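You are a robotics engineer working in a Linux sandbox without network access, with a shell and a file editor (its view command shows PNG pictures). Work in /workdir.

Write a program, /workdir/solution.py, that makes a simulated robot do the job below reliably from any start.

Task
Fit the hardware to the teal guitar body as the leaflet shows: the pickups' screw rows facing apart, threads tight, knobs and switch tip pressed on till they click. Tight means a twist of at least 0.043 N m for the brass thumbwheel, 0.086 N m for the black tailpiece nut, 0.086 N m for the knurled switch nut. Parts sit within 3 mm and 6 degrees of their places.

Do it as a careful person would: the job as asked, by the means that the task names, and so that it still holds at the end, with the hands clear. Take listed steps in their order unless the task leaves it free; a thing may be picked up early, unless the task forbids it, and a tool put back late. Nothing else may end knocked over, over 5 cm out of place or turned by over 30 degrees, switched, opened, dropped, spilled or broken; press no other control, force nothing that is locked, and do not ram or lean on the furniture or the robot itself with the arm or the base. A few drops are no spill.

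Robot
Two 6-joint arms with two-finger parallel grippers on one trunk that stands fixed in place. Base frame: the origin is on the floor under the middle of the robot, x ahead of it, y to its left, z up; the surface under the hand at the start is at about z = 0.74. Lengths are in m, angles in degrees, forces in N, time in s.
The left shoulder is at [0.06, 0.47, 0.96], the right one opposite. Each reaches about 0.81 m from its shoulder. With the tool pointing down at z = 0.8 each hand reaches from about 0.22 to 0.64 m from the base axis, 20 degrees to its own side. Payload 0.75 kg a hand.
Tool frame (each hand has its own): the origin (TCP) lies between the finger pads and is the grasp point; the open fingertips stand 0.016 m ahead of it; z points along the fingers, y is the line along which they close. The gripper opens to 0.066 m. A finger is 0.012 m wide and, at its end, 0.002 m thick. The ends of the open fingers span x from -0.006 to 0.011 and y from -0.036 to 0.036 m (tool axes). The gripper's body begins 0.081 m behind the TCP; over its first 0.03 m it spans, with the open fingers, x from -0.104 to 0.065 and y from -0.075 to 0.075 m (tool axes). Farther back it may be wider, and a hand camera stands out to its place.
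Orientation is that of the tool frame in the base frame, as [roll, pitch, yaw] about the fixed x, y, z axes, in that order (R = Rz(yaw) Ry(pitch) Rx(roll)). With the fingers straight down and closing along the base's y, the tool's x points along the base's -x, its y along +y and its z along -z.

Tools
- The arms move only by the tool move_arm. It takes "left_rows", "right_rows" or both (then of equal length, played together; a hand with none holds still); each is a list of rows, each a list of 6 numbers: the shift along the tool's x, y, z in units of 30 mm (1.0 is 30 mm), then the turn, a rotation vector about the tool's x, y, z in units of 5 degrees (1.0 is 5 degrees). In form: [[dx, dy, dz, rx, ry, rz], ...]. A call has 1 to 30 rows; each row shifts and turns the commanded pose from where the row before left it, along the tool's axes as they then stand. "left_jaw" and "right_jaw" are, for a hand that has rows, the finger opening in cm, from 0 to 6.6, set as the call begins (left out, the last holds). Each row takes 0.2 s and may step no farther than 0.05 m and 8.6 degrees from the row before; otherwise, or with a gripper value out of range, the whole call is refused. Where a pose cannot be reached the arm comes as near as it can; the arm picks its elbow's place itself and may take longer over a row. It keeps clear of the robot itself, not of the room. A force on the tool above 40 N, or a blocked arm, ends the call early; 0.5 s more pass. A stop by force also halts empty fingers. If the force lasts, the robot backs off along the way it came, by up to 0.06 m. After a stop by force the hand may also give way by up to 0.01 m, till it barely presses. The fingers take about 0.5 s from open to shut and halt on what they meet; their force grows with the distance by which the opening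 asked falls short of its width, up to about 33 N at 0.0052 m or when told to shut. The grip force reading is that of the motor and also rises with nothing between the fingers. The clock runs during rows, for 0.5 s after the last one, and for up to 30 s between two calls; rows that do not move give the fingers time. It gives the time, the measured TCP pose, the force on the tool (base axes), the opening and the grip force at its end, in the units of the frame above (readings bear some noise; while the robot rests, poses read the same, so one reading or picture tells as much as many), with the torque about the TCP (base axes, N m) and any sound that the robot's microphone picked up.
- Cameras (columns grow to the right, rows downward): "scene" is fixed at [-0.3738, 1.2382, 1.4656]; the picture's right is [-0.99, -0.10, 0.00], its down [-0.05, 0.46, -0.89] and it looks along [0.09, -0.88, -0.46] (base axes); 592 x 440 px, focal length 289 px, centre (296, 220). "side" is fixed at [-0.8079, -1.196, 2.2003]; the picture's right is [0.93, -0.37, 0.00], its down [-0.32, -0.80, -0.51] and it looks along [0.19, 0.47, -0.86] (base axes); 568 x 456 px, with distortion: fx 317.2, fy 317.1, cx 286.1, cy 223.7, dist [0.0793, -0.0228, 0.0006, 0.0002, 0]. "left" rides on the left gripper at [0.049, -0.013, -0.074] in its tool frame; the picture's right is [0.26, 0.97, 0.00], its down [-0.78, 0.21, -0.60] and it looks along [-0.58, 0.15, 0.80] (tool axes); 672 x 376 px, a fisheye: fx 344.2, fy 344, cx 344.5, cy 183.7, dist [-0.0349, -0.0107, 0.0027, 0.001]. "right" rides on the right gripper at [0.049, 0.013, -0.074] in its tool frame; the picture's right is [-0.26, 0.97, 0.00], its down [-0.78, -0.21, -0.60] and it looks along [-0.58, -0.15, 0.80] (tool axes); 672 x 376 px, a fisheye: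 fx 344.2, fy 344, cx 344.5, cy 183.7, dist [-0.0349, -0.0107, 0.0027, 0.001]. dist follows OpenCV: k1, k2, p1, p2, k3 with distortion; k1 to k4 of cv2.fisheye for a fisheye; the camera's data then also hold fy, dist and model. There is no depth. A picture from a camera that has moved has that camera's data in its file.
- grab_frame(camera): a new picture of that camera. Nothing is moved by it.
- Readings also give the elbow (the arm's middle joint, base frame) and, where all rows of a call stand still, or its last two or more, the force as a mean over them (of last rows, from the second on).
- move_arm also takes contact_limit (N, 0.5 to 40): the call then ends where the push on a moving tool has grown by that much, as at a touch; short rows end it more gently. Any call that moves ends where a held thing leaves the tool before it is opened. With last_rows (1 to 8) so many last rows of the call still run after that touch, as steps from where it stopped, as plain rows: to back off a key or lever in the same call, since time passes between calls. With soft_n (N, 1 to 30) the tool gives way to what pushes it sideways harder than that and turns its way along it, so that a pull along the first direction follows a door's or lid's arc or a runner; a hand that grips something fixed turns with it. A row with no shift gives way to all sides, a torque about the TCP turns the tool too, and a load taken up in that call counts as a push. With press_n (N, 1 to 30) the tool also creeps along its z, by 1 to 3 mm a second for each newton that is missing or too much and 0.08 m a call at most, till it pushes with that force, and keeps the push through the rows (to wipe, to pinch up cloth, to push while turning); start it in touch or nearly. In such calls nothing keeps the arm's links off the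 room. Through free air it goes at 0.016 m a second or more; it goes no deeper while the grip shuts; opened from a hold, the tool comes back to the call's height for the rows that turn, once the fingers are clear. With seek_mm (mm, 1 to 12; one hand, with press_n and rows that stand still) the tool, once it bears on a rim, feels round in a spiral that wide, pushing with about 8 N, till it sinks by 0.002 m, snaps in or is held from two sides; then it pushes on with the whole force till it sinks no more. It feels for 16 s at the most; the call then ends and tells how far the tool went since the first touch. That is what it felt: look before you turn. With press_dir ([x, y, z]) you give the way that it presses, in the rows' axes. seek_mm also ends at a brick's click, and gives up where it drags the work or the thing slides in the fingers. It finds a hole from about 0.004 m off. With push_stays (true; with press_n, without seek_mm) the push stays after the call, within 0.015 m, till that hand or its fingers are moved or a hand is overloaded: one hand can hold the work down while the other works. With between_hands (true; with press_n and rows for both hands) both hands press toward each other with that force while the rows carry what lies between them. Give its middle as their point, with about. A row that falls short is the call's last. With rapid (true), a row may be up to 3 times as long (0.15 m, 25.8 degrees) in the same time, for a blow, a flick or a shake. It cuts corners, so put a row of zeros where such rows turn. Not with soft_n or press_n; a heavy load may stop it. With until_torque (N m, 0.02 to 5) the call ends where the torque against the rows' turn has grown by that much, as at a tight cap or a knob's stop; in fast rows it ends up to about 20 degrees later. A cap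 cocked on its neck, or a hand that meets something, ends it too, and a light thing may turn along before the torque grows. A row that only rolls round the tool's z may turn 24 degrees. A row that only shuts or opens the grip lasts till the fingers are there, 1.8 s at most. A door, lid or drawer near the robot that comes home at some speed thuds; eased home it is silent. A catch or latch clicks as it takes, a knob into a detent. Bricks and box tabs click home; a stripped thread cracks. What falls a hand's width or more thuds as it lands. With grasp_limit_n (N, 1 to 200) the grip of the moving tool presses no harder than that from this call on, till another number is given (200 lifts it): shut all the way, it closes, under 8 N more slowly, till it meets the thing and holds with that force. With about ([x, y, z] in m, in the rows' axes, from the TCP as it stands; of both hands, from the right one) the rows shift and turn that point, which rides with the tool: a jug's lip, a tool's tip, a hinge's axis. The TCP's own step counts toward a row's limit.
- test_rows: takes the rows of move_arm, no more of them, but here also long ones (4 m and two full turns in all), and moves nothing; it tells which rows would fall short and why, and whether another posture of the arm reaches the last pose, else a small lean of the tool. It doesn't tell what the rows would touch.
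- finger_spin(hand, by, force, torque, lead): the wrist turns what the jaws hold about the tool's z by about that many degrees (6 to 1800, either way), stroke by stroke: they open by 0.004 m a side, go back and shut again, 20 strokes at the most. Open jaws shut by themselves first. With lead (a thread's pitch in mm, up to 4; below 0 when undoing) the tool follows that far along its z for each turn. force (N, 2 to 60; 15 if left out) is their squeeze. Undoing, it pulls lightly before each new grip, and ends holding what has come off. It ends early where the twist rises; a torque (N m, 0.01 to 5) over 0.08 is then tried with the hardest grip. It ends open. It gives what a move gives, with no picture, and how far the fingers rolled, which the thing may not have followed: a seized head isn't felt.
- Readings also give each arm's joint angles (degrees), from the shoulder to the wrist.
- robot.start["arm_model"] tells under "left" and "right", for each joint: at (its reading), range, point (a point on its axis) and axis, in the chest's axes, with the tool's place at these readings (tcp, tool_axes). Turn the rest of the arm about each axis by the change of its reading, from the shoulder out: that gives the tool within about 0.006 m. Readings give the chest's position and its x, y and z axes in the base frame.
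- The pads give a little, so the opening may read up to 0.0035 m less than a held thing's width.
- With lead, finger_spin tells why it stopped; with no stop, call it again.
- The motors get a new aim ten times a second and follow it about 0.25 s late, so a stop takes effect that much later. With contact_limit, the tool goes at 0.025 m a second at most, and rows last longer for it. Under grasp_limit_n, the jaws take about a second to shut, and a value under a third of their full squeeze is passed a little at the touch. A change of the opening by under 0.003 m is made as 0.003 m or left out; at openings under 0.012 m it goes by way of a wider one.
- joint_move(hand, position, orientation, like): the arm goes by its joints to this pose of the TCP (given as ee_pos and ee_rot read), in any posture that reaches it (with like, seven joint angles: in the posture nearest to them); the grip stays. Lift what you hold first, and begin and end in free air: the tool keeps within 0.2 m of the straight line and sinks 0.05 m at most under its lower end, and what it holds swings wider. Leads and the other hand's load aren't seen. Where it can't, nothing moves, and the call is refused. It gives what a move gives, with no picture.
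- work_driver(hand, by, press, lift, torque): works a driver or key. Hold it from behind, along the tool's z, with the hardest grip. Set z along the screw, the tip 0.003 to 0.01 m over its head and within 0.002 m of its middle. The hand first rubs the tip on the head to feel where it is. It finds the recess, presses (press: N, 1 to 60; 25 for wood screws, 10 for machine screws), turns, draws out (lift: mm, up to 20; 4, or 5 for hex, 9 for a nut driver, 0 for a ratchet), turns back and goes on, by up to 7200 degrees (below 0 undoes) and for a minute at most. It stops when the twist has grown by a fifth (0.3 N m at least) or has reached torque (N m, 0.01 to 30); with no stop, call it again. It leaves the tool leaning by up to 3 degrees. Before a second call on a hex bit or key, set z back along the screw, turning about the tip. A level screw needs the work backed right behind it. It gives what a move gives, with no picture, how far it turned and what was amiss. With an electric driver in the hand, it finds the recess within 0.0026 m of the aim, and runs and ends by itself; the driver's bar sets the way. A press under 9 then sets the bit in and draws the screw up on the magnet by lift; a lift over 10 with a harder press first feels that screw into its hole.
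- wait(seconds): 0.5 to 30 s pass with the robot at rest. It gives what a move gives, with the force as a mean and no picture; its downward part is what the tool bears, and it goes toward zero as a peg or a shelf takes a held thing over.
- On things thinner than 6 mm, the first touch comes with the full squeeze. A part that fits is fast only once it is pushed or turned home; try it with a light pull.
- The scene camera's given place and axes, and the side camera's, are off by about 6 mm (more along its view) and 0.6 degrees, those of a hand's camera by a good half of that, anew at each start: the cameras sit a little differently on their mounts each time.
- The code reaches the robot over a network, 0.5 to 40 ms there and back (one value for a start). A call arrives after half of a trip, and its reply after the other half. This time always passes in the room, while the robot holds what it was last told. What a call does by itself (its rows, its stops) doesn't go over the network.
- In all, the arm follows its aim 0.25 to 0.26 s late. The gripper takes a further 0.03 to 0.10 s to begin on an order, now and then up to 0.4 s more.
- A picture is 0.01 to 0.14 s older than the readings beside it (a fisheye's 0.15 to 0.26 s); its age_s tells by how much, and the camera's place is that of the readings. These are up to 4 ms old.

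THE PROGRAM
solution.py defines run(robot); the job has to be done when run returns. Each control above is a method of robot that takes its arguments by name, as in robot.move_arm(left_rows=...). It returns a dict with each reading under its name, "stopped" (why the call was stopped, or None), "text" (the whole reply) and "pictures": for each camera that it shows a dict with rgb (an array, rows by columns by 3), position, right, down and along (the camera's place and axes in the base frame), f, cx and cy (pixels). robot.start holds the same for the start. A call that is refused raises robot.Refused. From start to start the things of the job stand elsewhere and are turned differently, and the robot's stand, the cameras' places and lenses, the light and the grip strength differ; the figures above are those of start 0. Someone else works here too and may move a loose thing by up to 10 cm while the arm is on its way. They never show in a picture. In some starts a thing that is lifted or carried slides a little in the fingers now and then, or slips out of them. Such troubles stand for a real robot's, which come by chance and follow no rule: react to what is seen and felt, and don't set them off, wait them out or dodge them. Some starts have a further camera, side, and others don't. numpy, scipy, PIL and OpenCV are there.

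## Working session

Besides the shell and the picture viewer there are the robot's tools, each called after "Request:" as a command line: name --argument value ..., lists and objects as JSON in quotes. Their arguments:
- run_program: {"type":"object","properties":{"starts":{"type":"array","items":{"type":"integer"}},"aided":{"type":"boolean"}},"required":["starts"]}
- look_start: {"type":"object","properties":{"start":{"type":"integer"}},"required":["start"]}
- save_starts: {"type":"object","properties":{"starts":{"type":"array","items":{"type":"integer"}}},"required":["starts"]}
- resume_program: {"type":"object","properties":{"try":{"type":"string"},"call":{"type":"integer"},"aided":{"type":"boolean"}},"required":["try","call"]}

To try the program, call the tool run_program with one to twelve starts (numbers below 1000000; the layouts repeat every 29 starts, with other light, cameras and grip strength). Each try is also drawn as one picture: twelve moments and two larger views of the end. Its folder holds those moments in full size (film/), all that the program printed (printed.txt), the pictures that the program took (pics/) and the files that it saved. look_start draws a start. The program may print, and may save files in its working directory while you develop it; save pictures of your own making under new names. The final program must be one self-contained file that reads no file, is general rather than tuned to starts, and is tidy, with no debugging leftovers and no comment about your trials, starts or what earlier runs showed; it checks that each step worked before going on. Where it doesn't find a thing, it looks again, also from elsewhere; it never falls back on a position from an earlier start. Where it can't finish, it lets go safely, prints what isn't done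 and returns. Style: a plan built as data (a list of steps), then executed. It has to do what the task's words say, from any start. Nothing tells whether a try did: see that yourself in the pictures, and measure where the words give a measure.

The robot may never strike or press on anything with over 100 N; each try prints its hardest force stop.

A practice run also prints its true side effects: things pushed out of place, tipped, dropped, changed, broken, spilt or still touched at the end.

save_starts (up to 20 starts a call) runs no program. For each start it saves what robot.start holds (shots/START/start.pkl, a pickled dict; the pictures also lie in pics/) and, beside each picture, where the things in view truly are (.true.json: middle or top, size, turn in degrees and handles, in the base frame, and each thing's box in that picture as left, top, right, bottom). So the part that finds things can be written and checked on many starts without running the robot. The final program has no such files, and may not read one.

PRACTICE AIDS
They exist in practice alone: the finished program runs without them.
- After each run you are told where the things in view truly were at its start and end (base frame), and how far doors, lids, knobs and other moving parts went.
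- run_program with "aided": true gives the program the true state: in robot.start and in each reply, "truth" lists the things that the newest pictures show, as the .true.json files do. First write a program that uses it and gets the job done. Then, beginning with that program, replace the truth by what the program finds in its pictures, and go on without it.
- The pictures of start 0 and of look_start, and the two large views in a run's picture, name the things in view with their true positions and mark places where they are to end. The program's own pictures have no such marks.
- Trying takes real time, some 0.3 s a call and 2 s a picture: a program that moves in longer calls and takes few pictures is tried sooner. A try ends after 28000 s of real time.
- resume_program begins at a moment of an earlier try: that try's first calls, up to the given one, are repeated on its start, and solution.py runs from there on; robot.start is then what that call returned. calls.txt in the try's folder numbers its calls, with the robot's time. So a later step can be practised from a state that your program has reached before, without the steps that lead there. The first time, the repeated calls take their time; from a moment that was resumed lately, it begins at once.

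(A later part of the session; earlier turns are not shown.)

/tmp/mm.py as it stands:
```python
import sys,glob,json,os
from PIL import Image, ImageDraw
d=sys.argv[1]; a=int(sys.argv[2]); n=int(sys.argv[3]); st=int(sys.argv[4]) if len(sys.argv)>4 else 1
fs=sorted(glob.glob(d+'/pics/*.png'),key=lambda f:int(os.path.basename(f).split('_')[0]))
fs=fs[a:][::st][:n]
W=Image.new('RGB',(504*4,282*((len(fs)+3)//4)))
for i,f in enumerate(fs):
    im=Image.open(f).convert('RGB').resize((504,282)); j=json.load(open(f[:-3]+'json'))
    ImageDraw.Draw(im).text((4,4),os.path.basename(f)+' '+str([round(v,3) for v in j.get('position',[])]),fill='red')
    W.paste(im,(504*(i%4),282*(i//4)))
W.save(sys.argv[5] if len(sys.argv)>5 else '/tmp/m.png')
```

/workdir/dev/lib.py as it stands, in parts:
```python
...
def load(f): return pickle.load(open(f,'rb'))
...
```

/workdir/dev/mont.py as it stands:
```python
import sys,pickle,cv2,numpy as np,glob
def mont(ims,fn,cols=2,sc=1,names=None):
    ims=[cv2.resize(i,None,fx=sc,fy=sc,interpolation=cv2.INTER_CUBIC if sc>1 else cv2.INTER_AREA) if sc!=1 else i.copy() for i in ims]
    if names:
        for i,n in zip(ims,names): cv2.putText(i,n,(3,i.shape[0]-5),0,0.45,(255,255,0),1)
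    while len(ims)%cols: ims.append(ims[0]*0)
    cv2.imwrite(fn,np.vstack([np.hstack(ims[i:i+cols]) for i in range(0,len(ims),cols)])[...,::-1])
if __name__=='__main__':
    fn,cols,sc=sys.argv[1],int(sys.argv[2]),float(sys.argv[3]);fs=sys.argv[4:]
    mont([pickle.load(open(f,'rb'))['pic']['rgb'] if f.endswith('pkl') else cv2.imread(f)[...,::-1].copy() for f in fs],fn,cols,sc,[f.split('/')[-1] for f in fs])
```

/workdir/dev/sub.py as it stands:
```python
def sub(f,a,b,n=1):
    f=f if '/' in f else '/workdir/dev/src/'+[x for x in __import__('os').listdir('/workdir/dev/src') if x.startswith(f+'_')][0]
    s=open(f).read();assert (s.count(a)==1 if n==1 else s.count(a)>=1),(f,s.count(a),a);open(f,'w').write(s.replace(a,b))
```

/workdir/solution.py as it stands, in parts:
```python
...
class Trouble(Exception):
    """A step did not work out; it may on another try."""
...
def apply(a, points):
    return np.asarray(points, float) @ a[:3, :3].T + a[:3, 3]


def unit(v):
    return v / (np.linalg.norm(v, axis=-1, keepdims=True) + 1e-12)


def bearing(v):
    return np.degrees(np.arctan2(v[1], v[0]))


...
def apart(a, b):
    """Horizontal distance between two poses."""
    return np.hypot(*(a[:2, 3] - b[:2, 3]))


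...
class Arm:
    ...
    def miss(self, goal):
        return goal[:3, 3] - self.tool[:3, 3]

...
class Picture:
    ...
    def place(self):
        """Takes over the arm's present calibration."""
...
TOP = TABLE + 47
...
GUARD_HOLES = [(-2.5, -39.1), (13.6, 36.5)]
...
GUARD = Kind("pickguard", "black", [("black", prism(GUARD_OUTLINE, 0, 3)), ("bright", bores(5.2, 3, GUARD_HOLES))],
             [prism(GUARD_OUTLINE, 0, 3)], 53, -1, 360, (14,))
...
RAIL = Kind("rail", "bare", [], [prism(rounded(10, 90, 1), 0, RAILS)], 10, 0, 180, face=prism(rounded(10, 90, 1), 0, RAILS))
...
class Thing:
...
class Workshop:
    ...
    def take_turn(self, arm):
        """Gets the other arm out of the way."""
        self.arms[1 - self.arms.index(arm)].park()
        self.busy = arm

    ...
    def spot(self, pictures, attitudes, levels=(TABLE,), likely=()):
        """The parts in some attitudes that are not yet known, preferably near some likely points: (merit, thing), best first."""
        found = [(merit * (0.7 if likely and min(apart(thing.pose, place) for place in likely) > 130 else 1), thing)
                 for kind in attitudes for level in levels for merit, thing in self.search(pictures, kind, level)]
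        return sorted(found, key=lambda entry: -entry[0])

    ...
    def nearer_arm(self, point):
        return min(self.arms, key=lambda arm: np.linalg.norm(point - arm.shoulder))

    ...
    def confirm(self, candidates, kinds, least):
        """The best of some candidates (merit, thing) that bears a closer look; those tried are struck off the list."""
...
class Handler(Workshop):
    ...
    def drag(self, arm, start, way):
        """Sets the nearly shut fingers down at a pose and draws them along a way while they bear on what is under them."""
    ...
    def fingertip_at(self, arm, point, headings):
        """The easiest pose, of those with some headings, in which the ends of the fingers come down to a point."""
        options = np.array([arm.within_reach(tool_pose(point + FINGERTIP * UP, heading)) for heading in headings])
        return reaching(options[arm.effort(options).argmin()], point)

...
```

```bash
cd /workdir; PYTHONPATH=dev:$PYTHONPATH python3 - <<'E'
from sub import sub
sub('h','''            red, green, blue = first.rgb.transpose(2, 0, 1) + 1
            wood = (red > 70) & (abs(blue / red - 0.57) < 0.1) & (abs(green / red - 0.78) < 0.07)
''','''            hue = (first.rgb[..., 1:] + 1) / (first.rgb[..., :1] + 1)
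            wood = (first.rgb[..., 0] > 70) & (abs(hue - (0.76, 0.55)) < (0.18, 0.25)).all(2)
            wood &= (abs(hue - np.median(hue[wood], axis=0)) < (0.07, 0.1)).all(2)
''')
from PIL import Image
import numpy as np,glob,os
WOOD=np.array([190.,149,105])
for d in sorted(glob.glob('runs/04[45]_*')+glob.glob('runs/03[78]_*')):
    out=''
    for side in ('left','right'):
        fs=sorted(glob.glob(d+f'/pics/*{side}.png'),key=lambda f:int(os.path.basename(f).split('_')[0]))
        rgb=np.array(Image.open(fs[1]).convert('RGB')).astype(np.float32)
        red,green,blue=rgb.transpose(2,0,1)+1
        w=(red>70)&(abs(blue/red-.57)<.1)&(abs(green/red-.78)<.07)
        hue=(rgb[...,1:]+1)/(rgb[...,:1]+1)
        n=(rgb[...,0]>70)&(abs(hue-(0.76,0.55))<(0.18,0.25)).all(2)
        n&=(abs(hue-np.median(hue[n],axis=0))<(0.07,0.1)).all(2)
        out+=' | %6d %s %6d %s'%(w.sum(),np.median(rgb[w],0).astype(int),n.sum(),np.median(rgb[n],0).astype(int))
    print(d[5:],out)
E
dev/final.sh; diff solution.py dev/final_044.py; python3 /tmp/mm.py runs/045_start1021 -40 16 2 /tmp/m1.png; grep -n "JACK" solution.py
```

```text
037_start204  |  76068 [197 153 105]  75818 [197 153 105] | 148764 [201 153 105] 149839 [201 153 105]
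037_start206  |  79351 [153 121  82]  79313 [153 121  82] | 141793 [183 143  96] 142596 [183 142  96]
037_start210  |  17861 [167 140 102]  74869 [181 156 116] | 141639 [189 147 102] 140962 [189 147 102]
037_start215  |  86247 [178 137  91]  86758 [178 137  91] | 113731 [202 155 100] 131182 [201 153  98]
037_start221  |  89208 [164 131  92]  89172 [164 131  92] | 103122 [161 119  79] 140795 [159 117  76]
037_start222  |  78787 [192 148  97]  80336 [192 147  96] | 126071 [178 145 100] 127619 [178 145 100]
037_start226  |  79544 [204 160 111]  79147 [204 160 111] | 132728 [207 162 113] 132524 [207 162 113]
037_start228  |  86625 [196 155 107]  86413 [196 155 107] | 128808 [192 154 108] 128488 [192 154 108]
037_start229  |  68566 [203 153 103]  68773 [203 153 103] | 152539 [223 170 116] 152524 [222 170 116]
037_start231  |  82938 [219 171 116]  82330 [219 171 116] | 119915 [185 152 106] 142627 [188 155 108]
038_start1000  |  85813 [228 177 119]  85419 [228 178 119] | 139169 [226 174 116] 140029 [226 173 115]
038_start1001  |  87931 [171 132  89]  86228 [171 132  89] | 127427 [174 133  90] 130095 [174 133  89]
038_start1002  |  74349 [200 161 118]  75404 [200 161 118] | 132716 [185 152 111] 137441 [185 152 112]
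038_start1003  |  57037 [183 136  90]  76214 [181 133  86] | 130129 [181 137  89] 149912 [180 136  88]
038_start1004  |  83594 [210 172 127]  87725 [209 171 127] | 137089 [200 157 111] 136321 [200 157 111]
038_start1005  |  81728 [209 161 112]  81178 [209 161 112] | 132622 [201 157 109] 132523 [201 157 109]
038_start1006  |  69614 [250 200 145]  85920 [253 205 149] | 141825 [210 163 120] 142742 [210 163 120]
038_start1007  |  90591 [204 160 113]  90457 [204 160 113] | 131196 [179 134  92] 133857 [179 134  91]
038_start1008  |  82182 [160 128  88]  82634 [160 128  88] | 137181 [159 126  86] 136081 [159 126  86]
038_start1009  |  80927 [201 153 107]  79863 [201 153 107] | 130048 [175 137  98] 129737 [175 137  98]
044_start1013  |  78093 [235 185 132]  78495 [235 185 132] | 134225 [210 162 114] 134191 [210 162 114]
044_start1029  |  86913 [201 156 109]  86460 [201 156 109] | 130920 [252 190 129] 128745 [252 189 129]
044_start1035  |  90700 [166 130  93]  90533 [166 130  93] | 137400 [209 154 107] 149448 [207 152 106]
044_start1052  |  83947 [157 123  86]  83542 [157 123  86] | 140511 [199 148 101] 146422 [199 147 100]
044_start1055  |  70360 [200 164 111]  72791 [200 164 111] | 130024 [207 156 103] 154991 [205 154 101]
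045_start1015  |  83870 [205 159 110]  83196 [205 159 110] | 136874 [181 140  96] 136726 [181 140  96]
045_start1016  |  78845 [167 128  88]  78480 [167 128  88] |   4969 [161 118  92] 146517 [182 122  78]
045_start1017  |  84080 [182 138  92]  82783 [182 138  92] | 128041 [185 145  97] 128526 [185 145  97]
045_start1018  |  78524 [186 142 103]  78311 [186 142 103] | 142707 [205 158 113] 142375 [205 158 113]
045_start1019  |  80679 [222 171 114]  80262 [223 171 114] | 144181 [220 171 113] 141426 [220 171 113]
045_start1020  |  77906 [203 155 104]  76804 [203 155 103] | 138347 [197 149 100] 145360 [197 149  99]
045_start1021  |  81904 [160 126  85]  81686 [160 126  85] | 106969 [168 127  83] 135151 [167 125  81]
045_start1022  |  58571 [210 173 132]  72999 [211 174 134] | 140873 [181 141 105] 141602 [181 141 105]
045_start1024  |  89311 [209 162 112]  88395 [209 163 112] |  65891 [241 175 117] 149019 [236 167 108]
045_start1025  |  82705 [191 150 108]  82878 [191 150 108] | 141873 [127  98  69] 141624 [127  98  69]
045_start1027  |  84868 [186 144  98]  84234 [186 144  98] | 123162 [161 122  81] 131919 [160 121  80]
045_start1028  |  54987 [133 100  67]  65291 [146 109  69] |  53916 [190 142  93] 107063 [186 137  86]
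2059 lines; longest 163
leftovers ['log(rgb.max(2) + 20) / 1.2,', 'log(rgb.min(2) + 20) / 0.7,', 'log(sample(picture.rgb, grid) + 20), 2.0, axis=1, order=1), axis=2) * 9']
undefined set()
unused defs []
unused globals []
1254,1256c1254,1255
<             hue = (first.rgb[..., 1:] + 1) / (first.rgb[..., :1] + 1)
<             wood = (first.rgb[..., 0] > 70) & (abs(hue - (0.76, 0.55)) < (0.18, 0.25)).all(2)
<             wood &= (abs(hue - np.median(hue[wood], axis=0)) < (0.07, 0.1)).all(2)
---
>             red, green, blue = first.rgb.transpose(2, 0, 1) + 1
>             wood = (red > 70) & (abs(blue / red - 0.57) < 0.1) & (abs(green / red - 0.78) < 0.07)
643:JACK_HOLE = shift(-168.1, -30)
648:NARROW_OPENINGS = [carried(JACK_HOLE, rim(disc(17.5))), carried(SLOT, rim(rounded(139.8, 25.5, 12.75), spacing=4))]
812:JACK = Kind("output jack", "pale", [("pale", rim(disc(30), 16.3, 1.5)), ("pale", rim(disc(14.2), 25.5, 1.2)), ("bright", bores(6.1, 25.5))],
863:    toppled(JACK, 15.2, (65, 135, 180), [("any", JACK.solids[0]), ("any", underside(rim(disc(15), 0, 1.5))), ("any", rim(disc(14.2), 25.5, 1.5)),
2036:    Step("output jack", JACK, JACK_HOLE @ shift(z=-14), 14, 4),
```

View /tmp/m1.png

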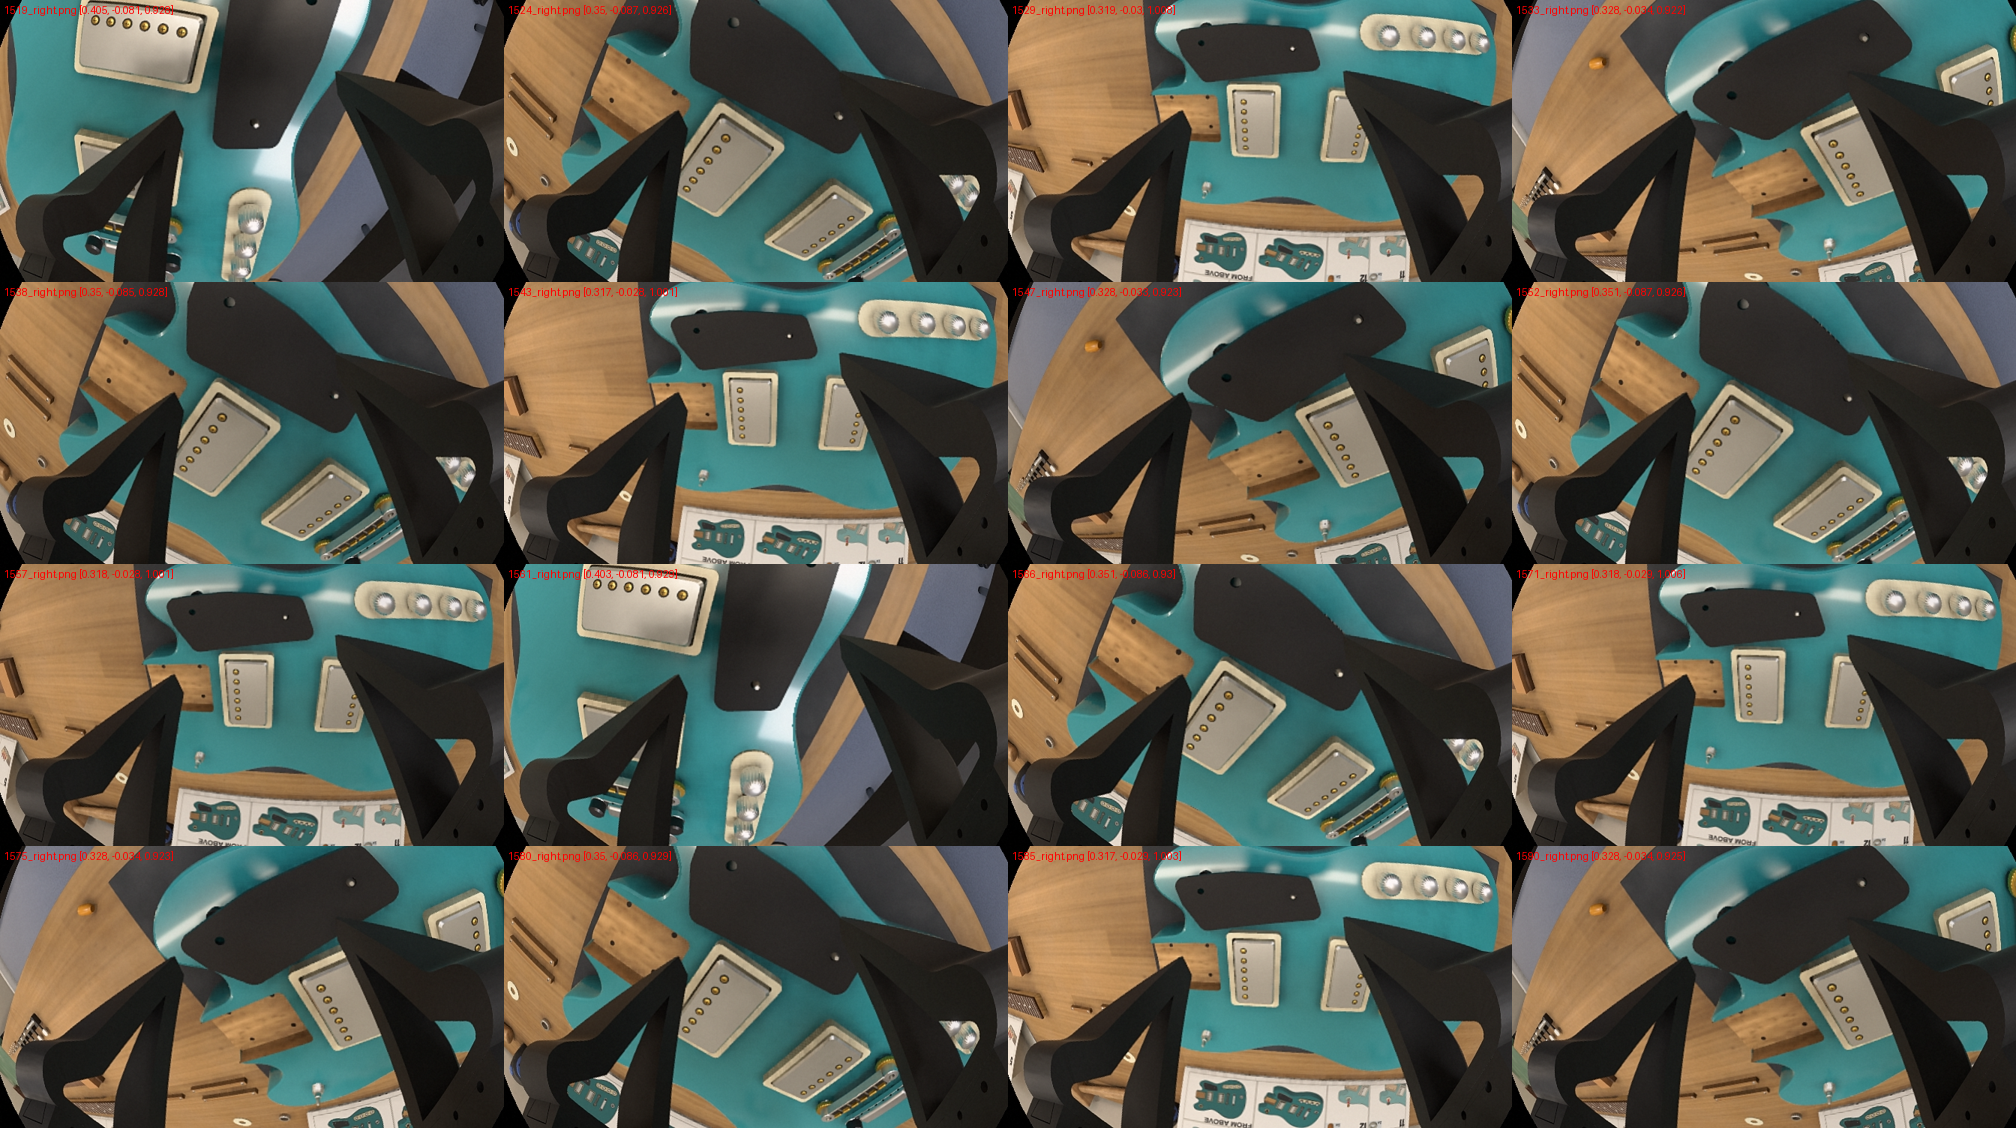

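```bash
cd /workdir; sed -n '/def confirm/,/def find/p' solution.py; sed -n '/    def attempt/,/^def run/p' solution.py | head -130; grep -n "GUARD" solution.py | cut -c1-200; sed -n '/^def toppled/,/^ATTITUDES/p' solution.py; sed -n 858,866p solution.py; python3 - <<'E'
import glob,os,json,numpy as np
fs=sorted(glob.glob('runs/045_start1028/pics/*.png'),key=lambda f:int(os.path.basename(f).split('_')[0]))
print(len(fs),[os.path.basename(f)[:-4].replace('_left','l').replace('_right','r') for f in fs])
j=json.load(open('runs/045_start1028/pics/1239_left.json'))
u,v=(1283-1008)*4/3,(983-846)*4/3
x,y=(u-344.5)/344,(v-183.7)/344;r=np.hypot(x,y)
d=np.cos(r)*np.array(j['along'])+np.sin(r)/r*(x*np.array(j['right'])+y*np.array(j['down']))
p=np.array(j['position']);print(p+d*(0.752-p[2])/d[2])
E
```

```text
    def confirm(self, candidates, kinds, least):
        """The best of some candidates (merit, thing) that bears a closer look; those tried are struck off the list."""
        for _ in range(3):
            merit, thing = max(candidates, key=lambda entry: entry[0], default=(0, None))
            if merit < least:
                break
            candidates[:] = [entry for entry in candidates if apart(entry[1].pose, thing.pose) > 15]
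            if len(kinds) == 1 or self.identify(thing, kinds, max(0.3, 0.74 - merit)):
                self.things.append(thing)
                return thing
        return None

    def find(self, kind, likely=()):
793:GUARD_OUTLINE = softened(np.array([(-29.5, -63.9), (10.5, -54.4), (22.6, 6.3), (26.4, 56.8), (3.9, 57.4), (-29.5, 44.3)]), 6) + [3, 0]
794:GUARD_HOLES = [(-2.5, -39.1), (13.6, 36.5)]
819:GUARD = Kind("pickguard", "black", [("black", prism(GUARD_OUTLINE, 0, 3)), ("bright", bores(5.2, 3, GUARD_HOLES))],
820:             [prism(GUARD_OUTLINE, 0, 3)], 53, -1, 360, (14,))
1320:        for score, place in likely_places(views, kind, np.r_[centre, level + (RAILS if kind is GUARD and level == TABLE else 0)], half, free):
2039:    Step("pickguard", GUARD, shift(93.6, -80.3, 6.7) @ turn(z=-90), 8.5),
def toppled(kind, middle, tilts, features, credit=1.0):
    """The kinds of a round part as it stands and as it lies at some tilts; lying, it is held at the height middle of its axis."""
    kinds, last = [kind], np.eye(4)
    for angle in tilts:
        frame = resting(turn(x=angle) @ shift(z=-middle), kind.corners)
        grip = max(apply(frame, middle * UP)[2] - 4.7, 0.5)
        kinds.append(fallen(kind, frame, features, kind.width, grip, 360 * (angle < 180), (kinds[-1], frame @ inverse(last)), credit))
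        last = frame
    return kinds


def rolled(kind, features):
    """The kinds of a long part as it stands and as it lies on its flank; it is righted by setting it on its edge, from where it tips back."""
    frame = resting(turn(y=90) @ shift(z=-kind.height / 2), kind.corners)
    on_edge = raised(resting(turn(y=40), kind.corners), 1.5)
    return [kind, fallen(kind, frame, features, kind.height, max(kind.width / 2 - 2, 6), 360, (kind, frame @ inverse(on_edge)), 0.7)]


ATTITUDES = {kinds[0]: kinds for kinds in (

ATTITUDES = {kinds[0]: kinds for kinds in (
    toppled(TIP, 9, (90,), [("gold", TIP_SHAPE), ("any", rim(disc(6.6), 17.9, 1.2)), ("any", underside(rim(disc(9.9), 0, 1.8)))]),
    toppled(KNOB, 8, (90,), [("any", KNOB_SHAPE), ("any", underside(rim(disc(18.6), 0, 2))), ("bright", underside(bores(5.5, 0)))]),
    toppled(CAP_NUT, 8, (88,), CAP_NUT.features),
    toppled(JACK, 15.2, (65, 135, 180), [("any", JACK.solids[0]), ("any", underside(rim(disc(15), 0, 1.5))), ("any", rim(disc(14.2), 25.5, 1.5)),
                                         ("bright", bores(6.1, 25.5))], 0.65),
    rolled(BRIDGE, [("any", prism(rounded(12.6, 87, 5), 0, 10.5)), *(("gold", prism(rounded(5, 7.5, 1) + [0, 10.24 * k], 10.5, 14)) for k in np.arange(6) - 2.5)]),
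    rolled(TAILPIECE, [("any", TAILPIECE.solids[0]), ("any", prism(rounded(16, 61, 1), 0, 14))]),
248 ['000_scene', '000l', '000r', '000_side', '003l', '006l', '008l', '011l', '013l', '016l', '018l', '021l', '023l', '027r', '029r', '032r', '035r', '038r', '041r', '043r', '046r', '048r', '051r', '053r', '055r', '058r', '060r', '062r', '064r', '067r', '069r', '071r', '075l', '077l', '079l', '081l', '084l', '086l', '088l', '091l', '097l', '107r', '116r', '132r', '135l', '146l', '156r', '165r', '185r', '189l', '195l', '205r', '215r', '231r', '234l', '241l', '250r', '256r', '273r', '275r', '279r', '281r', '394r', '397r', '414r', '416r', '422r', '424r', '490r', '494l', '500l', '511l', '513l', '524l', '540l', '543r', '548r', '552r', '558r', '565l', '570l', '572l', '694r', '697l', '755l', '758r', '766r', '768r', '775l', '780l', '782l', '959l', '962r', '970r', '972r', '981l', '984l', '986l', '988l', '990l', '992l', '996l', '999l', '1005l', '1009l', '1011l', '1013l', '1015l', '1017l', '1019l', '1021l', '1023l', '1027r', '1029r', '1032l', '1034l', '1036l', '1039r', '1041r', '1043r', '1046r', '1048r', '1050r', '1052r', '1054r', '1056r', '1058r', '1060r', '1062r', '1064r', '1066r', '1070l', '1072l', '1074l', '1076l', '1078l', '1080l', '1082l', '1084l', '1086l', '1088l', '1091r', '1093r', '1095r', '1097r', '1099r', '1101r', '1103r', '1105r', '1107r', '1109r', '1112l', '1114l', '1116l', '1118l', '1120l', '1122l', '1124l', '1128r', '1130r', '1132r', '1134r', '1136r', '1138r', '1140r', '1142r', '1144r', '1146r', '1149l', '1151l', '1153l', '1155l', '1157l', '1159l', '1161l', '1165r', '1168l', '1170l', '1174r', '1176r', '1179l', '1181l', '1183l', '1187r', '1190l', '1192l', '1195r', '1197r', '1200l', '1202l', '1205l', '1207l', '1209l', '1211l', '1214r', '1216r', '1218r', '1220r', '1222r', '1224r',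 '1226r', '1228r', '1230r', '1232r', '1235l', '1237l', '1239l', '1241l', '1243l', '1245l', '1247l', '1250r', '1252r', '1254r', '1256r', '1258r', '1260r', '1262r', '1264r', '1266r', '1268r', '1271l', '1273l', '1276l', '1278l', '1280l', '1282l', '1284l', '1286l', '1288l', '1290l', '1293r', '1295r', '1297r', '1299r', '1301r', '1303r', '1305r', '1307r', '1309r', '1311r', '1314l', '1316l', '1318l', '1320l', '1322l', '1324l', '1326l']
[0.36487425 0.31564791 0.752     ]
```

```bash
cd /workdir; python3 /tmp/mm.py runs/045_start1028 91 20 1 /tmp/m1.png; sed -n '/^class Fitter/,$p' solution.py | sed -n '1,400p' | grep -n "def \|^class" ; sed -n '/    def perform/,/^def run/p' solution.py | head -90; sed -n '/    def verify/,/    def [a-z_]*(self, step/p' solution.py | head -60; sed -n '/    def identify/,/    def confirm/p' solution.py;  sed -n '1925,2020p' solution.py
```

```text
1:class Fitter(Handler):
4:    def sink(self, arm, thing, place, step):
10:    def insert(self, arm, thing, place, step):
38:    def entered(self, arm, thing, place, step):
56:    def over(self, arm, thing):
62:    def stance(self, arm, thing, rise):
80:    def strokes(self, arm, thing, step, rise):
104:    def screw(self, arm, thing, step):
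128:    def press(self, arm, tool, last=0):
135:    def thumb(self, arm, thing, step):
151:    def examine(self, arm, thing, step):
166:    def review(self, arm, thing, step):
180:    def relocate(self, thing, step):
214:    def seat_of(self, step):
217:    def fit_part(self, thing, step):
236:    def carry_out(self, step):
255:class Step:
270:    def care(self):
274:    def low(self):
297:def run(robot):
    def identify(self, thing, kinds, least):
        """Looks at a part that may have fallen over from several sides; tells whether it is there in one of some attitudes."""
        point = np.r_[np.vstack(thing.solids).mean(0)[:2], TOP if thing.aboard else TABLE]
        pictures = [picture for aside in (0, 90, -90, 150) for picture in self.look_at(point, aside, 150)]
        if len(pictures) > 1:
            screens = self.screens(point[2] + 4, thing)
            merit, kind, place = fit_attitude([(picture, picture.screened(screens)) for picture in pictures], kinds, point)
            if merit < least:
                self.misses.append(thing)
                return False
            thing.kind, thing.pose, thing.sure = kind, place, kind.righted is not None
        return True

    def confirm(self, candidates, kinds, least):
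        if thing.turned < 0.9 * step.thread and (found.quality > 0.6 or not (step.torque or thing.clicked)):
            thing.turned, thing.firm = 0.0, 0
            raise Trouble(f"the {kind.name} does not sit in its place")

    def relocate(self, thing, step):
        """Looks where the body and a part are after a mishap: in or on its place, or anywhere else."""
        kind, seat, last = thing.kind, self.seat_of(step), thing.pose
        if apart(last, self.body @ seat) < 50:
            self.look_at(apply(self.body, [*0.6 * seat[:2, 3], 0]), 0)
            thing.pose = min(thing.pose, last, key=lambda where: apart(where, self.body @ seat))
        if apart(thing.pose, self.body @ seat) < 20 and not kind.righted:
            last = inverse(self.body) @ thing.pose
            place = nearest_alike(kind, seat, last)
            thing.pose, thing.aboard = self.body @ place, True
            arm = self.nearer_arm(thing.pose[:3, 3])
            self.take_turn(arm)
            if thing.turned:
                next(self.examine(arm, thing, step))
                thing.started = True
                return thing
            *_, views = self.examine(arm, thing, step)
            guesses = [raised(place, height) for height in (0, step.floor, step.entry)] + [last]
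            guesses += [raised(place, step.entry / 2) @ turn(x=angle) for angle in (-12, 12) if kind.period]
            fits = [kind.fit(views, self.body @ guess, (3, 3, 4, 6, 6, 4 if kind.period else 0.1), (16, 12, 8, 5, 3, 2)) for guess in guesses]
            found = max(fits, key=lambda each: each.matched)
            threaded = step.torque and apart(found.pose, thing.pose) < 5.5 and not thing.spins
            if found.quality > (0.3 if threaded and thing.escapes < 3 else 0.5):
                if step.torque:
                    thing.started = threaded
                else:
                    thing.started = seated(kind, found.pose, thing.pose, step.floor if step.push and not thing.clicked else 0)
                if not thing.started:
                    thing.pose, thing.clicked, thing.spins = found.pose, False, False
                return thing
        self.things.remove(thing)
        likely = [thing.pose] if thing.source is None else [thing.pose, self.body @ thing.source]
        return self.find(step.kind, likely)

    def seat_of(self, step):
        return inverse(self.body) @ self.mounted(step.hosts[:1])[0].pose @ step.seat if step.hosts else step.seat

    def fit_part(self, thing, step):
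        if step.draw:
            self.draw_near(self.seat_of(step))
        if not thing.started:
            arm, place = self.bring(thing, self.seat_of(step), step)
            self.insert(arm, thing, place, step)
            if step.springs:
                self.press(arm, self.holding_at(thing, place, 0), 5)
            self.let_go(arm, thing, place)
            self.back_off(arm, thing, step.floor)
            thing.clicked = step.push and arm.clicked
        if step.torque:
            self.screw(self.busy, thing, step)
        if step.springs or step.push and not thing.clicked:
            self.thumb(self.busy, thing, step)
        if step.torque or step.push or not thing.started:
            self.review(self.busy, thing, step)
        thing.fitted = True

    def carry_out(self, step):
        """Fits the next part, starting over where something goes wrong."""
        thing = self.loose(step.kind)
        for attempt in range(20):
            try:
                if thing not in self.things:
                    thing = self.find(step.kind)
                elif attempt:
                    thing = self.relocate(thing, step)
                return self.fit_part(thing, step)
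            except MISHAPS as trouble:
                print(f"{step.title}: {trouble}")
                self.free_hand()
        raise Hopeless(f"the {step.kind.name} could not be fitted")


# ---------------------------------------------------------------- the plan

@dataclass
class Step:
    title: str
    kind: Kind
    seat: np.ndarray        # where the part ends, in the frame of the body or of its first host
    entry: float            # height over the seat at which it starts to enter
    floor: float = 0.0      # height over the seat at which the fingers let go of it or start to press
    torque: float = 0.0     # the twist that counts as tight, N m
    thread: float = 2160.0  # about how far it turns until then
    push: bool = False      # to be pressed on until it clicks
    springs: bool = False   # it jumps off if let go before the click, so it is pressed while held
    hosts: tuple = ()       # the mounted parts that show where it goes, the plainest first
    peek: bool = False      # it would hide its host from the camera, so it is first held beside it
    draw: bool = False      # the body is first swung nearer, if the seat is far

    @property
    def care(self):
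        return 6 if self.torque else 2.5 if self.push else 1.5
```

View /tmp/m1.png

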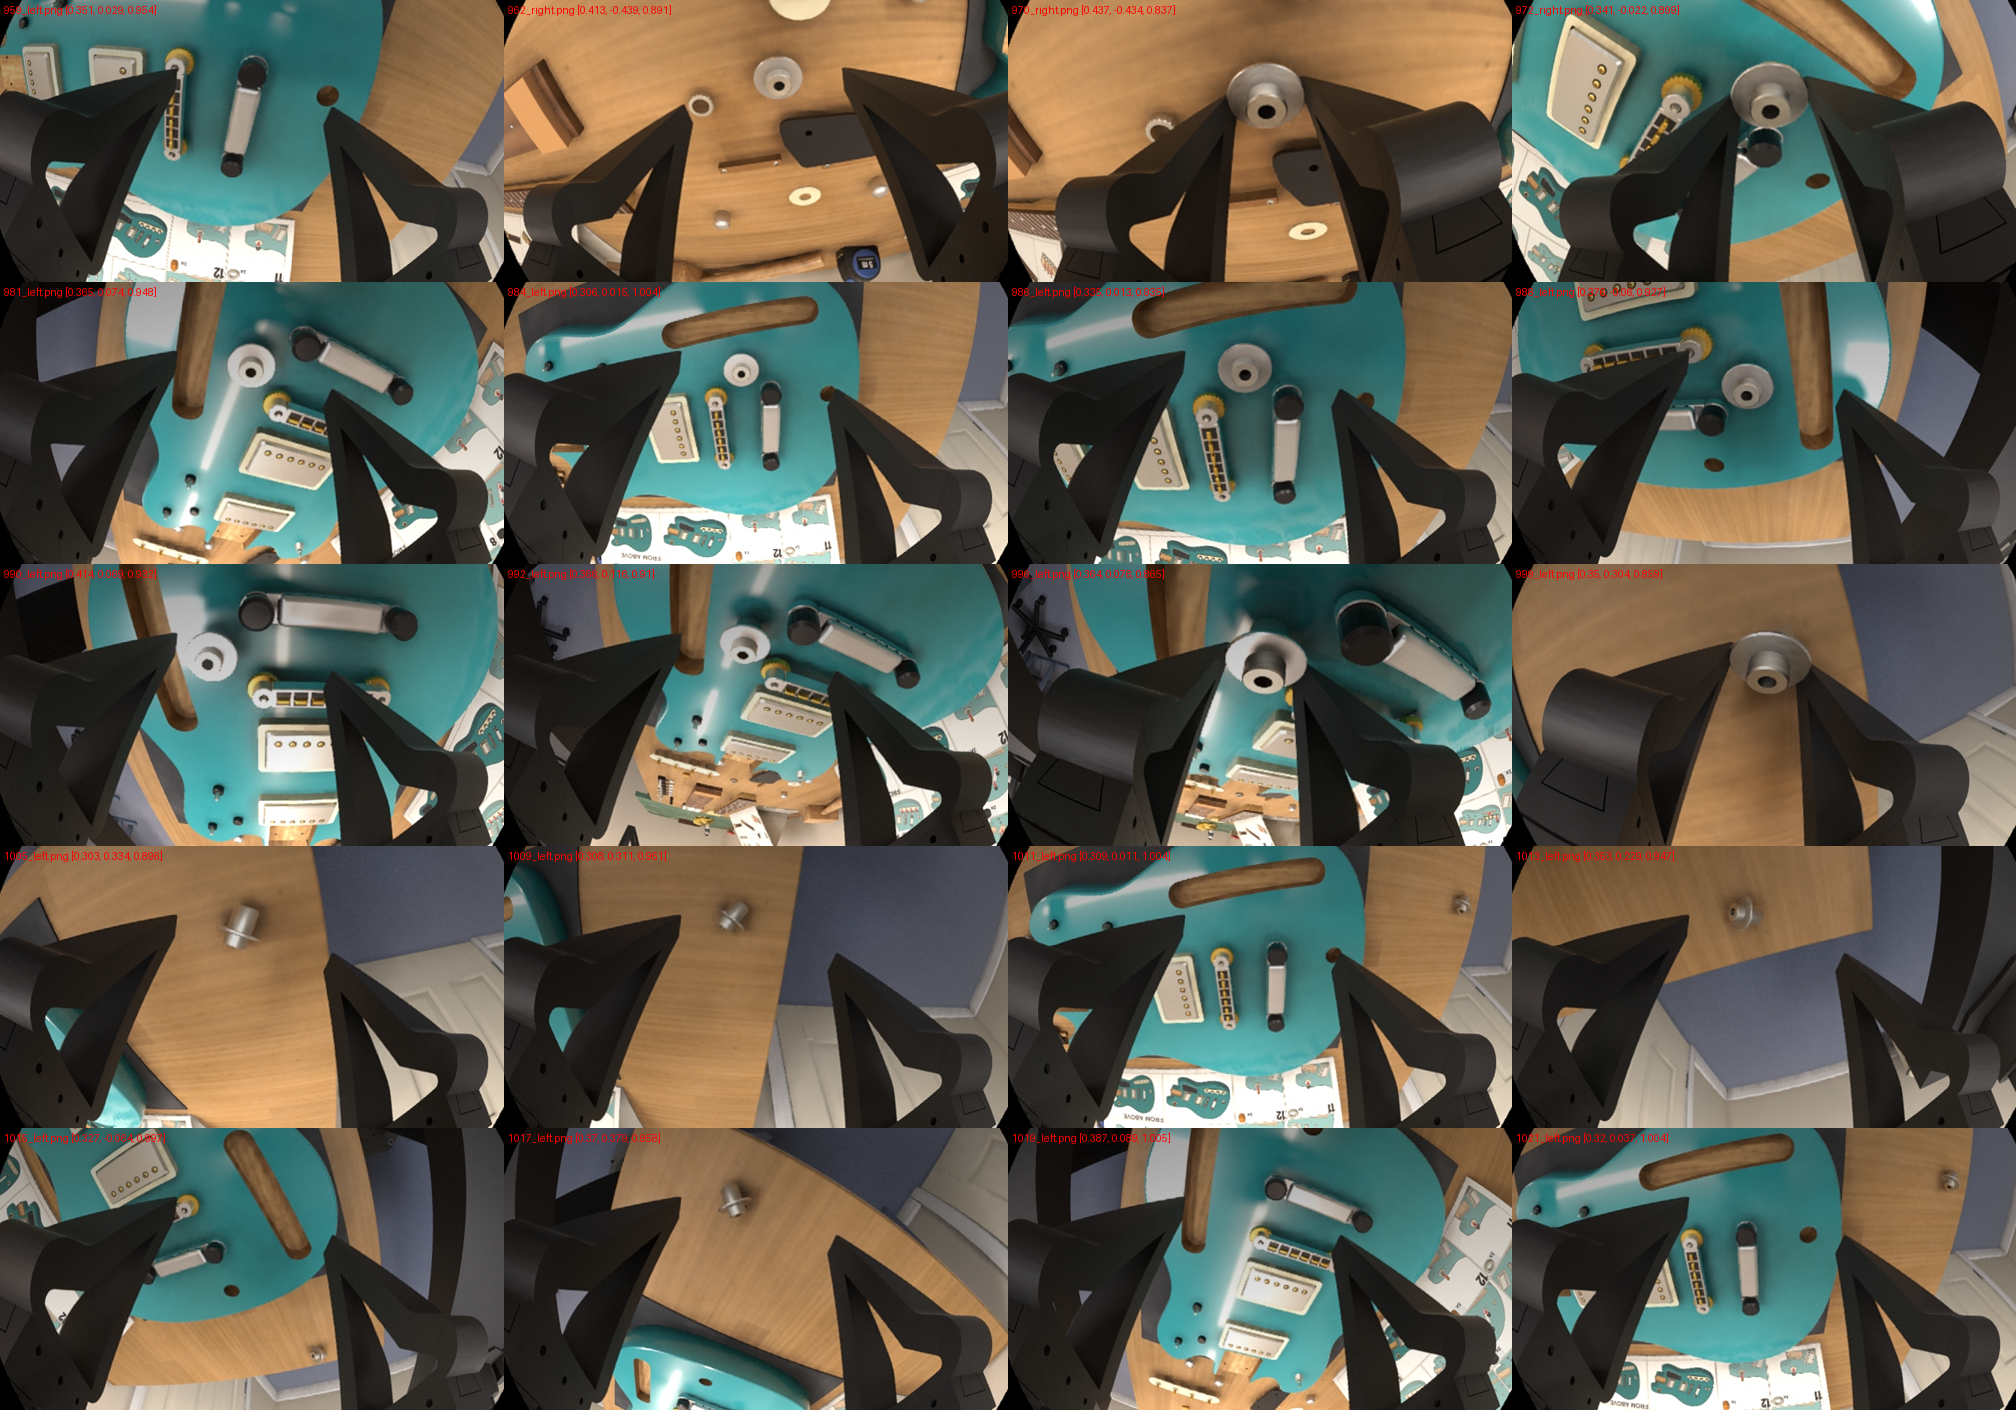

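```bash
cd /workdir; cp -r dev/src dev/src_045tint; PYTHONPATH=dev:$PYTHONPATH python3 - <<'E'
from sub import sub
sub('h','''        if thing := len(kinds) > 1 and self.confirm(candidates, kinds, 0.25):
''','''        if thing := len(kinds) > 1 and (likely and self.toppled_at(likely[0], pictures, kinds) or self.confirm(candidates, kinds, 0.25)):
''')
sub('h','''    def find(self, kind, likely=()):
''','''    def toppled_at(self, place, pictures, kinds):
        """A part that has fallen over where it last stood on the table, if a closer look shows one; each place is tried once."""
        if place[2, 3] > TOP - 30 or not pictures or any(apart(miss.pose, place) < 15 for miss in self.misses):
            return None
        self.misses.append(Thing(RAIL, place))
        near = [thing for _, thing in self.spot(pictures, kinds) if apart(thing.pose, place) < 30]
        return self.confirm([(0.44, thing) for thing in [*near, Thing(kinds[0], place)]], kinds, 0)

    def find(self, kind, likely=()):
''')
sub('i','''            if arm is None:
                self.misses.append(Thing(kind, thing.pose))
''','''            if arm is None and kind is GUARD and self.swing_home(thing, seat):
                raise Trouble("the pickguard hung on one pin only")
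            if arm is None:
                self.misses.append(Thing(kind, thing.pose))
''')
sub('i','''    def too_far(self, thing, leg):
''','''    def swing_home(self, thing, seat):
        """Where the pickguard hangs on one pin, slides its loose end over to the other pin; tells whether it hung so."""
        holes = np.c_[GUARD_HOLES, (3, 3)]
        ways = (apply(self.body @ seat, holes) - apply(thing.pose, holes)) * [1, 1, 0]
        gaps = np.linalg.norm(ways, axis=1)
        if gaps.min() > 5 or gaps.max() > 28:
            return False
        point, way = apply(thing.pose, 0.75 * holes[gaps.argmax()] + 0.25 * holes[gaps.argmin()]), ways[gaps.argmax()]
        arm = self.nearer_arm(point)
        self.take_turn(arm)
        self.drag(arm, self.fingertip_at(arm, point, (bearing(way), bearing(-way))), 0.75 * way + 4 * unit(way))
        return True

    def too_far(self, thing, leg):
''')
E
dev/final.sh; sed -n '/^class Picture/,/    def project/p' solution.py; grep -n "^MISHAPS" -A2 solution.py; sed -n '/^class Thing/,/^class /p' solution.py | head -40; sed -n '/^def apart/,/^def /p;/^def unit/,/^def /p' solution.py; sed -n '/    def look(/,/    def take_turn/p' solution.py; cat dev/lib.py | head -50; ls runs/042_start1000 runs/041_start1023 | head -40
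```

```text
2082 lines; longest 163
leftovers ['log(rgb.max(2) + 20) / 1.2,', 'log(rgb.min(2) + 20) / 0.7,', 'log(sample(picture.rgb, grid) + 20), 2.0, axis=1, order=1), axis=2) * 9']
undefined set()
unused defs []
unused globals []
class Picture:
    """A frame of a hand camera, with the pose of the hand that took it."""

    def __init__(self, arm, frame):
        self.arm, self.joints, self.reading, self.gap = arm, arm.joints, arm.reading, arm.gap
        self.focal = np.array([frame["f"], frame["fy"]])
        self.centre = np.array([frame["cx"], frame["cy"]])
        self.distortion = np.r_[frame["dist"][::-1], 1.0]
        self.rgb = cv2.GaussianBlur(np.asarray(frame["rgb"], np.float32), (0, 0), 0.6)
        self.layers = {}
        self.place()

    def place(self):
        """Takes over the arm's present calibration."""
        self.tool = self.arm.correct(self.joints, self.reading)
        self.camera = self.tool @ self.arm.mount
        rows, columns = np.indices(self.rgb.shape[:2])
        self.hidden = (np.hypot(columns - self.centre[0], rows - self.centre[1]) > 345).astype(np.uint8)
        for solid in finger_screens(self.gap):
            self.cover(self.hidden, apply(self.tool, solid), 2)

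    def project(self, points):
29:MISHAPS = (Trouble, ValueError, LookupError, cv2.error)     # a bad picture or pose can also upset the arithmetic
30-
31-
class Thing:
    kind: Kind
    pose: np.ndarray
    aboard: bool = False    # on the guitar body
    started: bool = False   # on its thread or shaft
    turned: float = 0.0     # how far it has been turned on its thread
    firm: int = 0           # in how many strokes running it has met the twist
    escapes: int = 0        # how often the fingers have lost it while turning it
    spins: bool = False     # it turns without getting tight
    clicked: bool = False
    fitted: bool = False
    sure: bool = False      # which way round it lies has been settled from several sides
    held: np.ndarray = None     # its pose in the frame of the tool that holds it
    taken: np.ndarray = None    # the same when the fingers shut
    source: np.ndarray = None   # where it was last picked up, in the body's frame

    @property
    def solids(self):
        return [apply(self.pose, solid) for solid in self.kind.solids]


# ---------------------------------------------------------------- finding parts

def mosaic(views, look, frame, half, pitch):
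    """A plan of the xy plane of a frame, from the pictures that see each spot best."""
    total, weights = 0.0, 1e-9
    for picture, hidden in views:
        flat, distance = plan_view(picture, np.dstack([picture.layer(look), 1 - hidden.astype(np.float32)]), frame, half, pitch)
        weight = (flat[..., 1] > 0.99) * ((picture.camera[2, 3] - frame[2, 3]) / distance) ** 4 * (200 / distance) ** 2 * (distance < 420)
        total, weights = total + weight * flat[..., 0], weights + weight
    return (total / weights).astype(np.float32)


def stencils(kind, angles, pitch):
    """For each turn of a part, weights that add up its face and take away its surroundings."""
    outline = kind.face[:, :2]
    size = 2 * int((np.hypot(*outline.T).max() + 8) / pitch) + 1

    def depth_in(polygon):
        fine = np.zeros((3 * size, 3 * size), np.uint8)
def unit(v):
    return v / (np.linalg.norm(v, axis=-1, keepdims=True) + 1e-12)


def bearing(v):
def apart(a, b):
    """Horizontal distance between two poses."""
    return np.hypot(*(a[:2, 3] - b[:2, 3]))


def tilt(a):
    def look(self, arm):
        picture = Picture(arm, self.robot.grab_frame(camera=arm.name)["pictures"][arm.name])
        return picture

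    def take_turn(self, arm):
import glob,pickle,sys
sys.path.insert(0,'/workdir/dev')
from mont import mont
log=lambda *a:None
exec(compile(''.join(open(f).read() for f in sorted(glob.glob('/workdir/dev/src/*.py'))),'/workdir/solution.py','exec'))
np.set_printoptions(precision=2,suppress=True,linewidth=200)
def load(f): return pickle.load(open(f,'rb'))
class Fake:
    def __init__(s,start): s.start=start
def dots(pic,edges,sc=1,im=None,col=(255,0,0),hid=False):
    if im is None:
        im=np.clip(pic.rgb,0,255).astype(np.uint8)
        if hid: im[pic.hidden>0,2]=140
        if sc!=1: im=cv2.resize(im,None,fx=sc,fy=sc,interpolation=cv2.INTER_CUBIC)
    for p in pic.project(edges[:,:3]):
        if np.all(abs(p)<2000):cv2.circle(im,tuple(np.round(((p+.5)*sc-.5)*16).astype(int)),8,col,-1,cv2.LINE_AA,4)
    return im
def getpic(f,cal=None):
    d=load(f);arm=Arm(Fake(d['read']),d['hand'])
    arm.zero,arm.base,arm.mount=cal['arms'][d['hand']] if cal else (d['zero'],d['base'],d['mount'])
    arm.tint=d.get('tint',arm.tint);p=Picture(arm,d['pic']);p.d=d;p.f=f;return p
def crop(p,X,half,sc,edges=None,gamma=1):
    c=p.project(np.array(X,float));x,y=np.round(c).astype(int)-half;M=np.array([[sc,0,-x*sc+(sc-1)/2],[0,sc,-y*sc+(sc-1)/2]],float)
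    im=cv2.warpAffine(((p.d['pic']['rgb']/255.)**gamma*255).astype(np.uint8),M,(int(2*half*sc),int(2*half*sc)),flags=cv2.INTER_CUBIC)
    if edges is not None:
        for q in p.project(edges[:,:3])@M[:,:2].T+M[:,2]:
            if abs(q).max()<3000:cv2.circle(im,tuple(np.round(q*16).astype(int)),10,(255,0,0),-1,cv2.LINE_AA,4)
    return im
runs/041_start1023:
001l.pkl
002l.pkl
003l.pkl
004l.pkl
005l.pkl
006l.pkl
007l.pkl
008l.pkl
009l.pkl
010r.pkl
011r.pkl
012r.pkl
013r.pkl
014r.pkl
015r.pkl
016r.pkl
017r.pkl
018r.pkl
019r.pkl
020r.pkl
021r.pkl
022r.pkl
023r.pkl
024r.pkl
025r.pkl
026r.pkl
027r.pkl
028r.pkl
029l.pkl
030l.pkl
031l.pkl
032l.pkl
033l.pkl
034l.pkl
035l.pkl
036_ins.fit
036r.pkl
037_in .fit
037r.pkl
```

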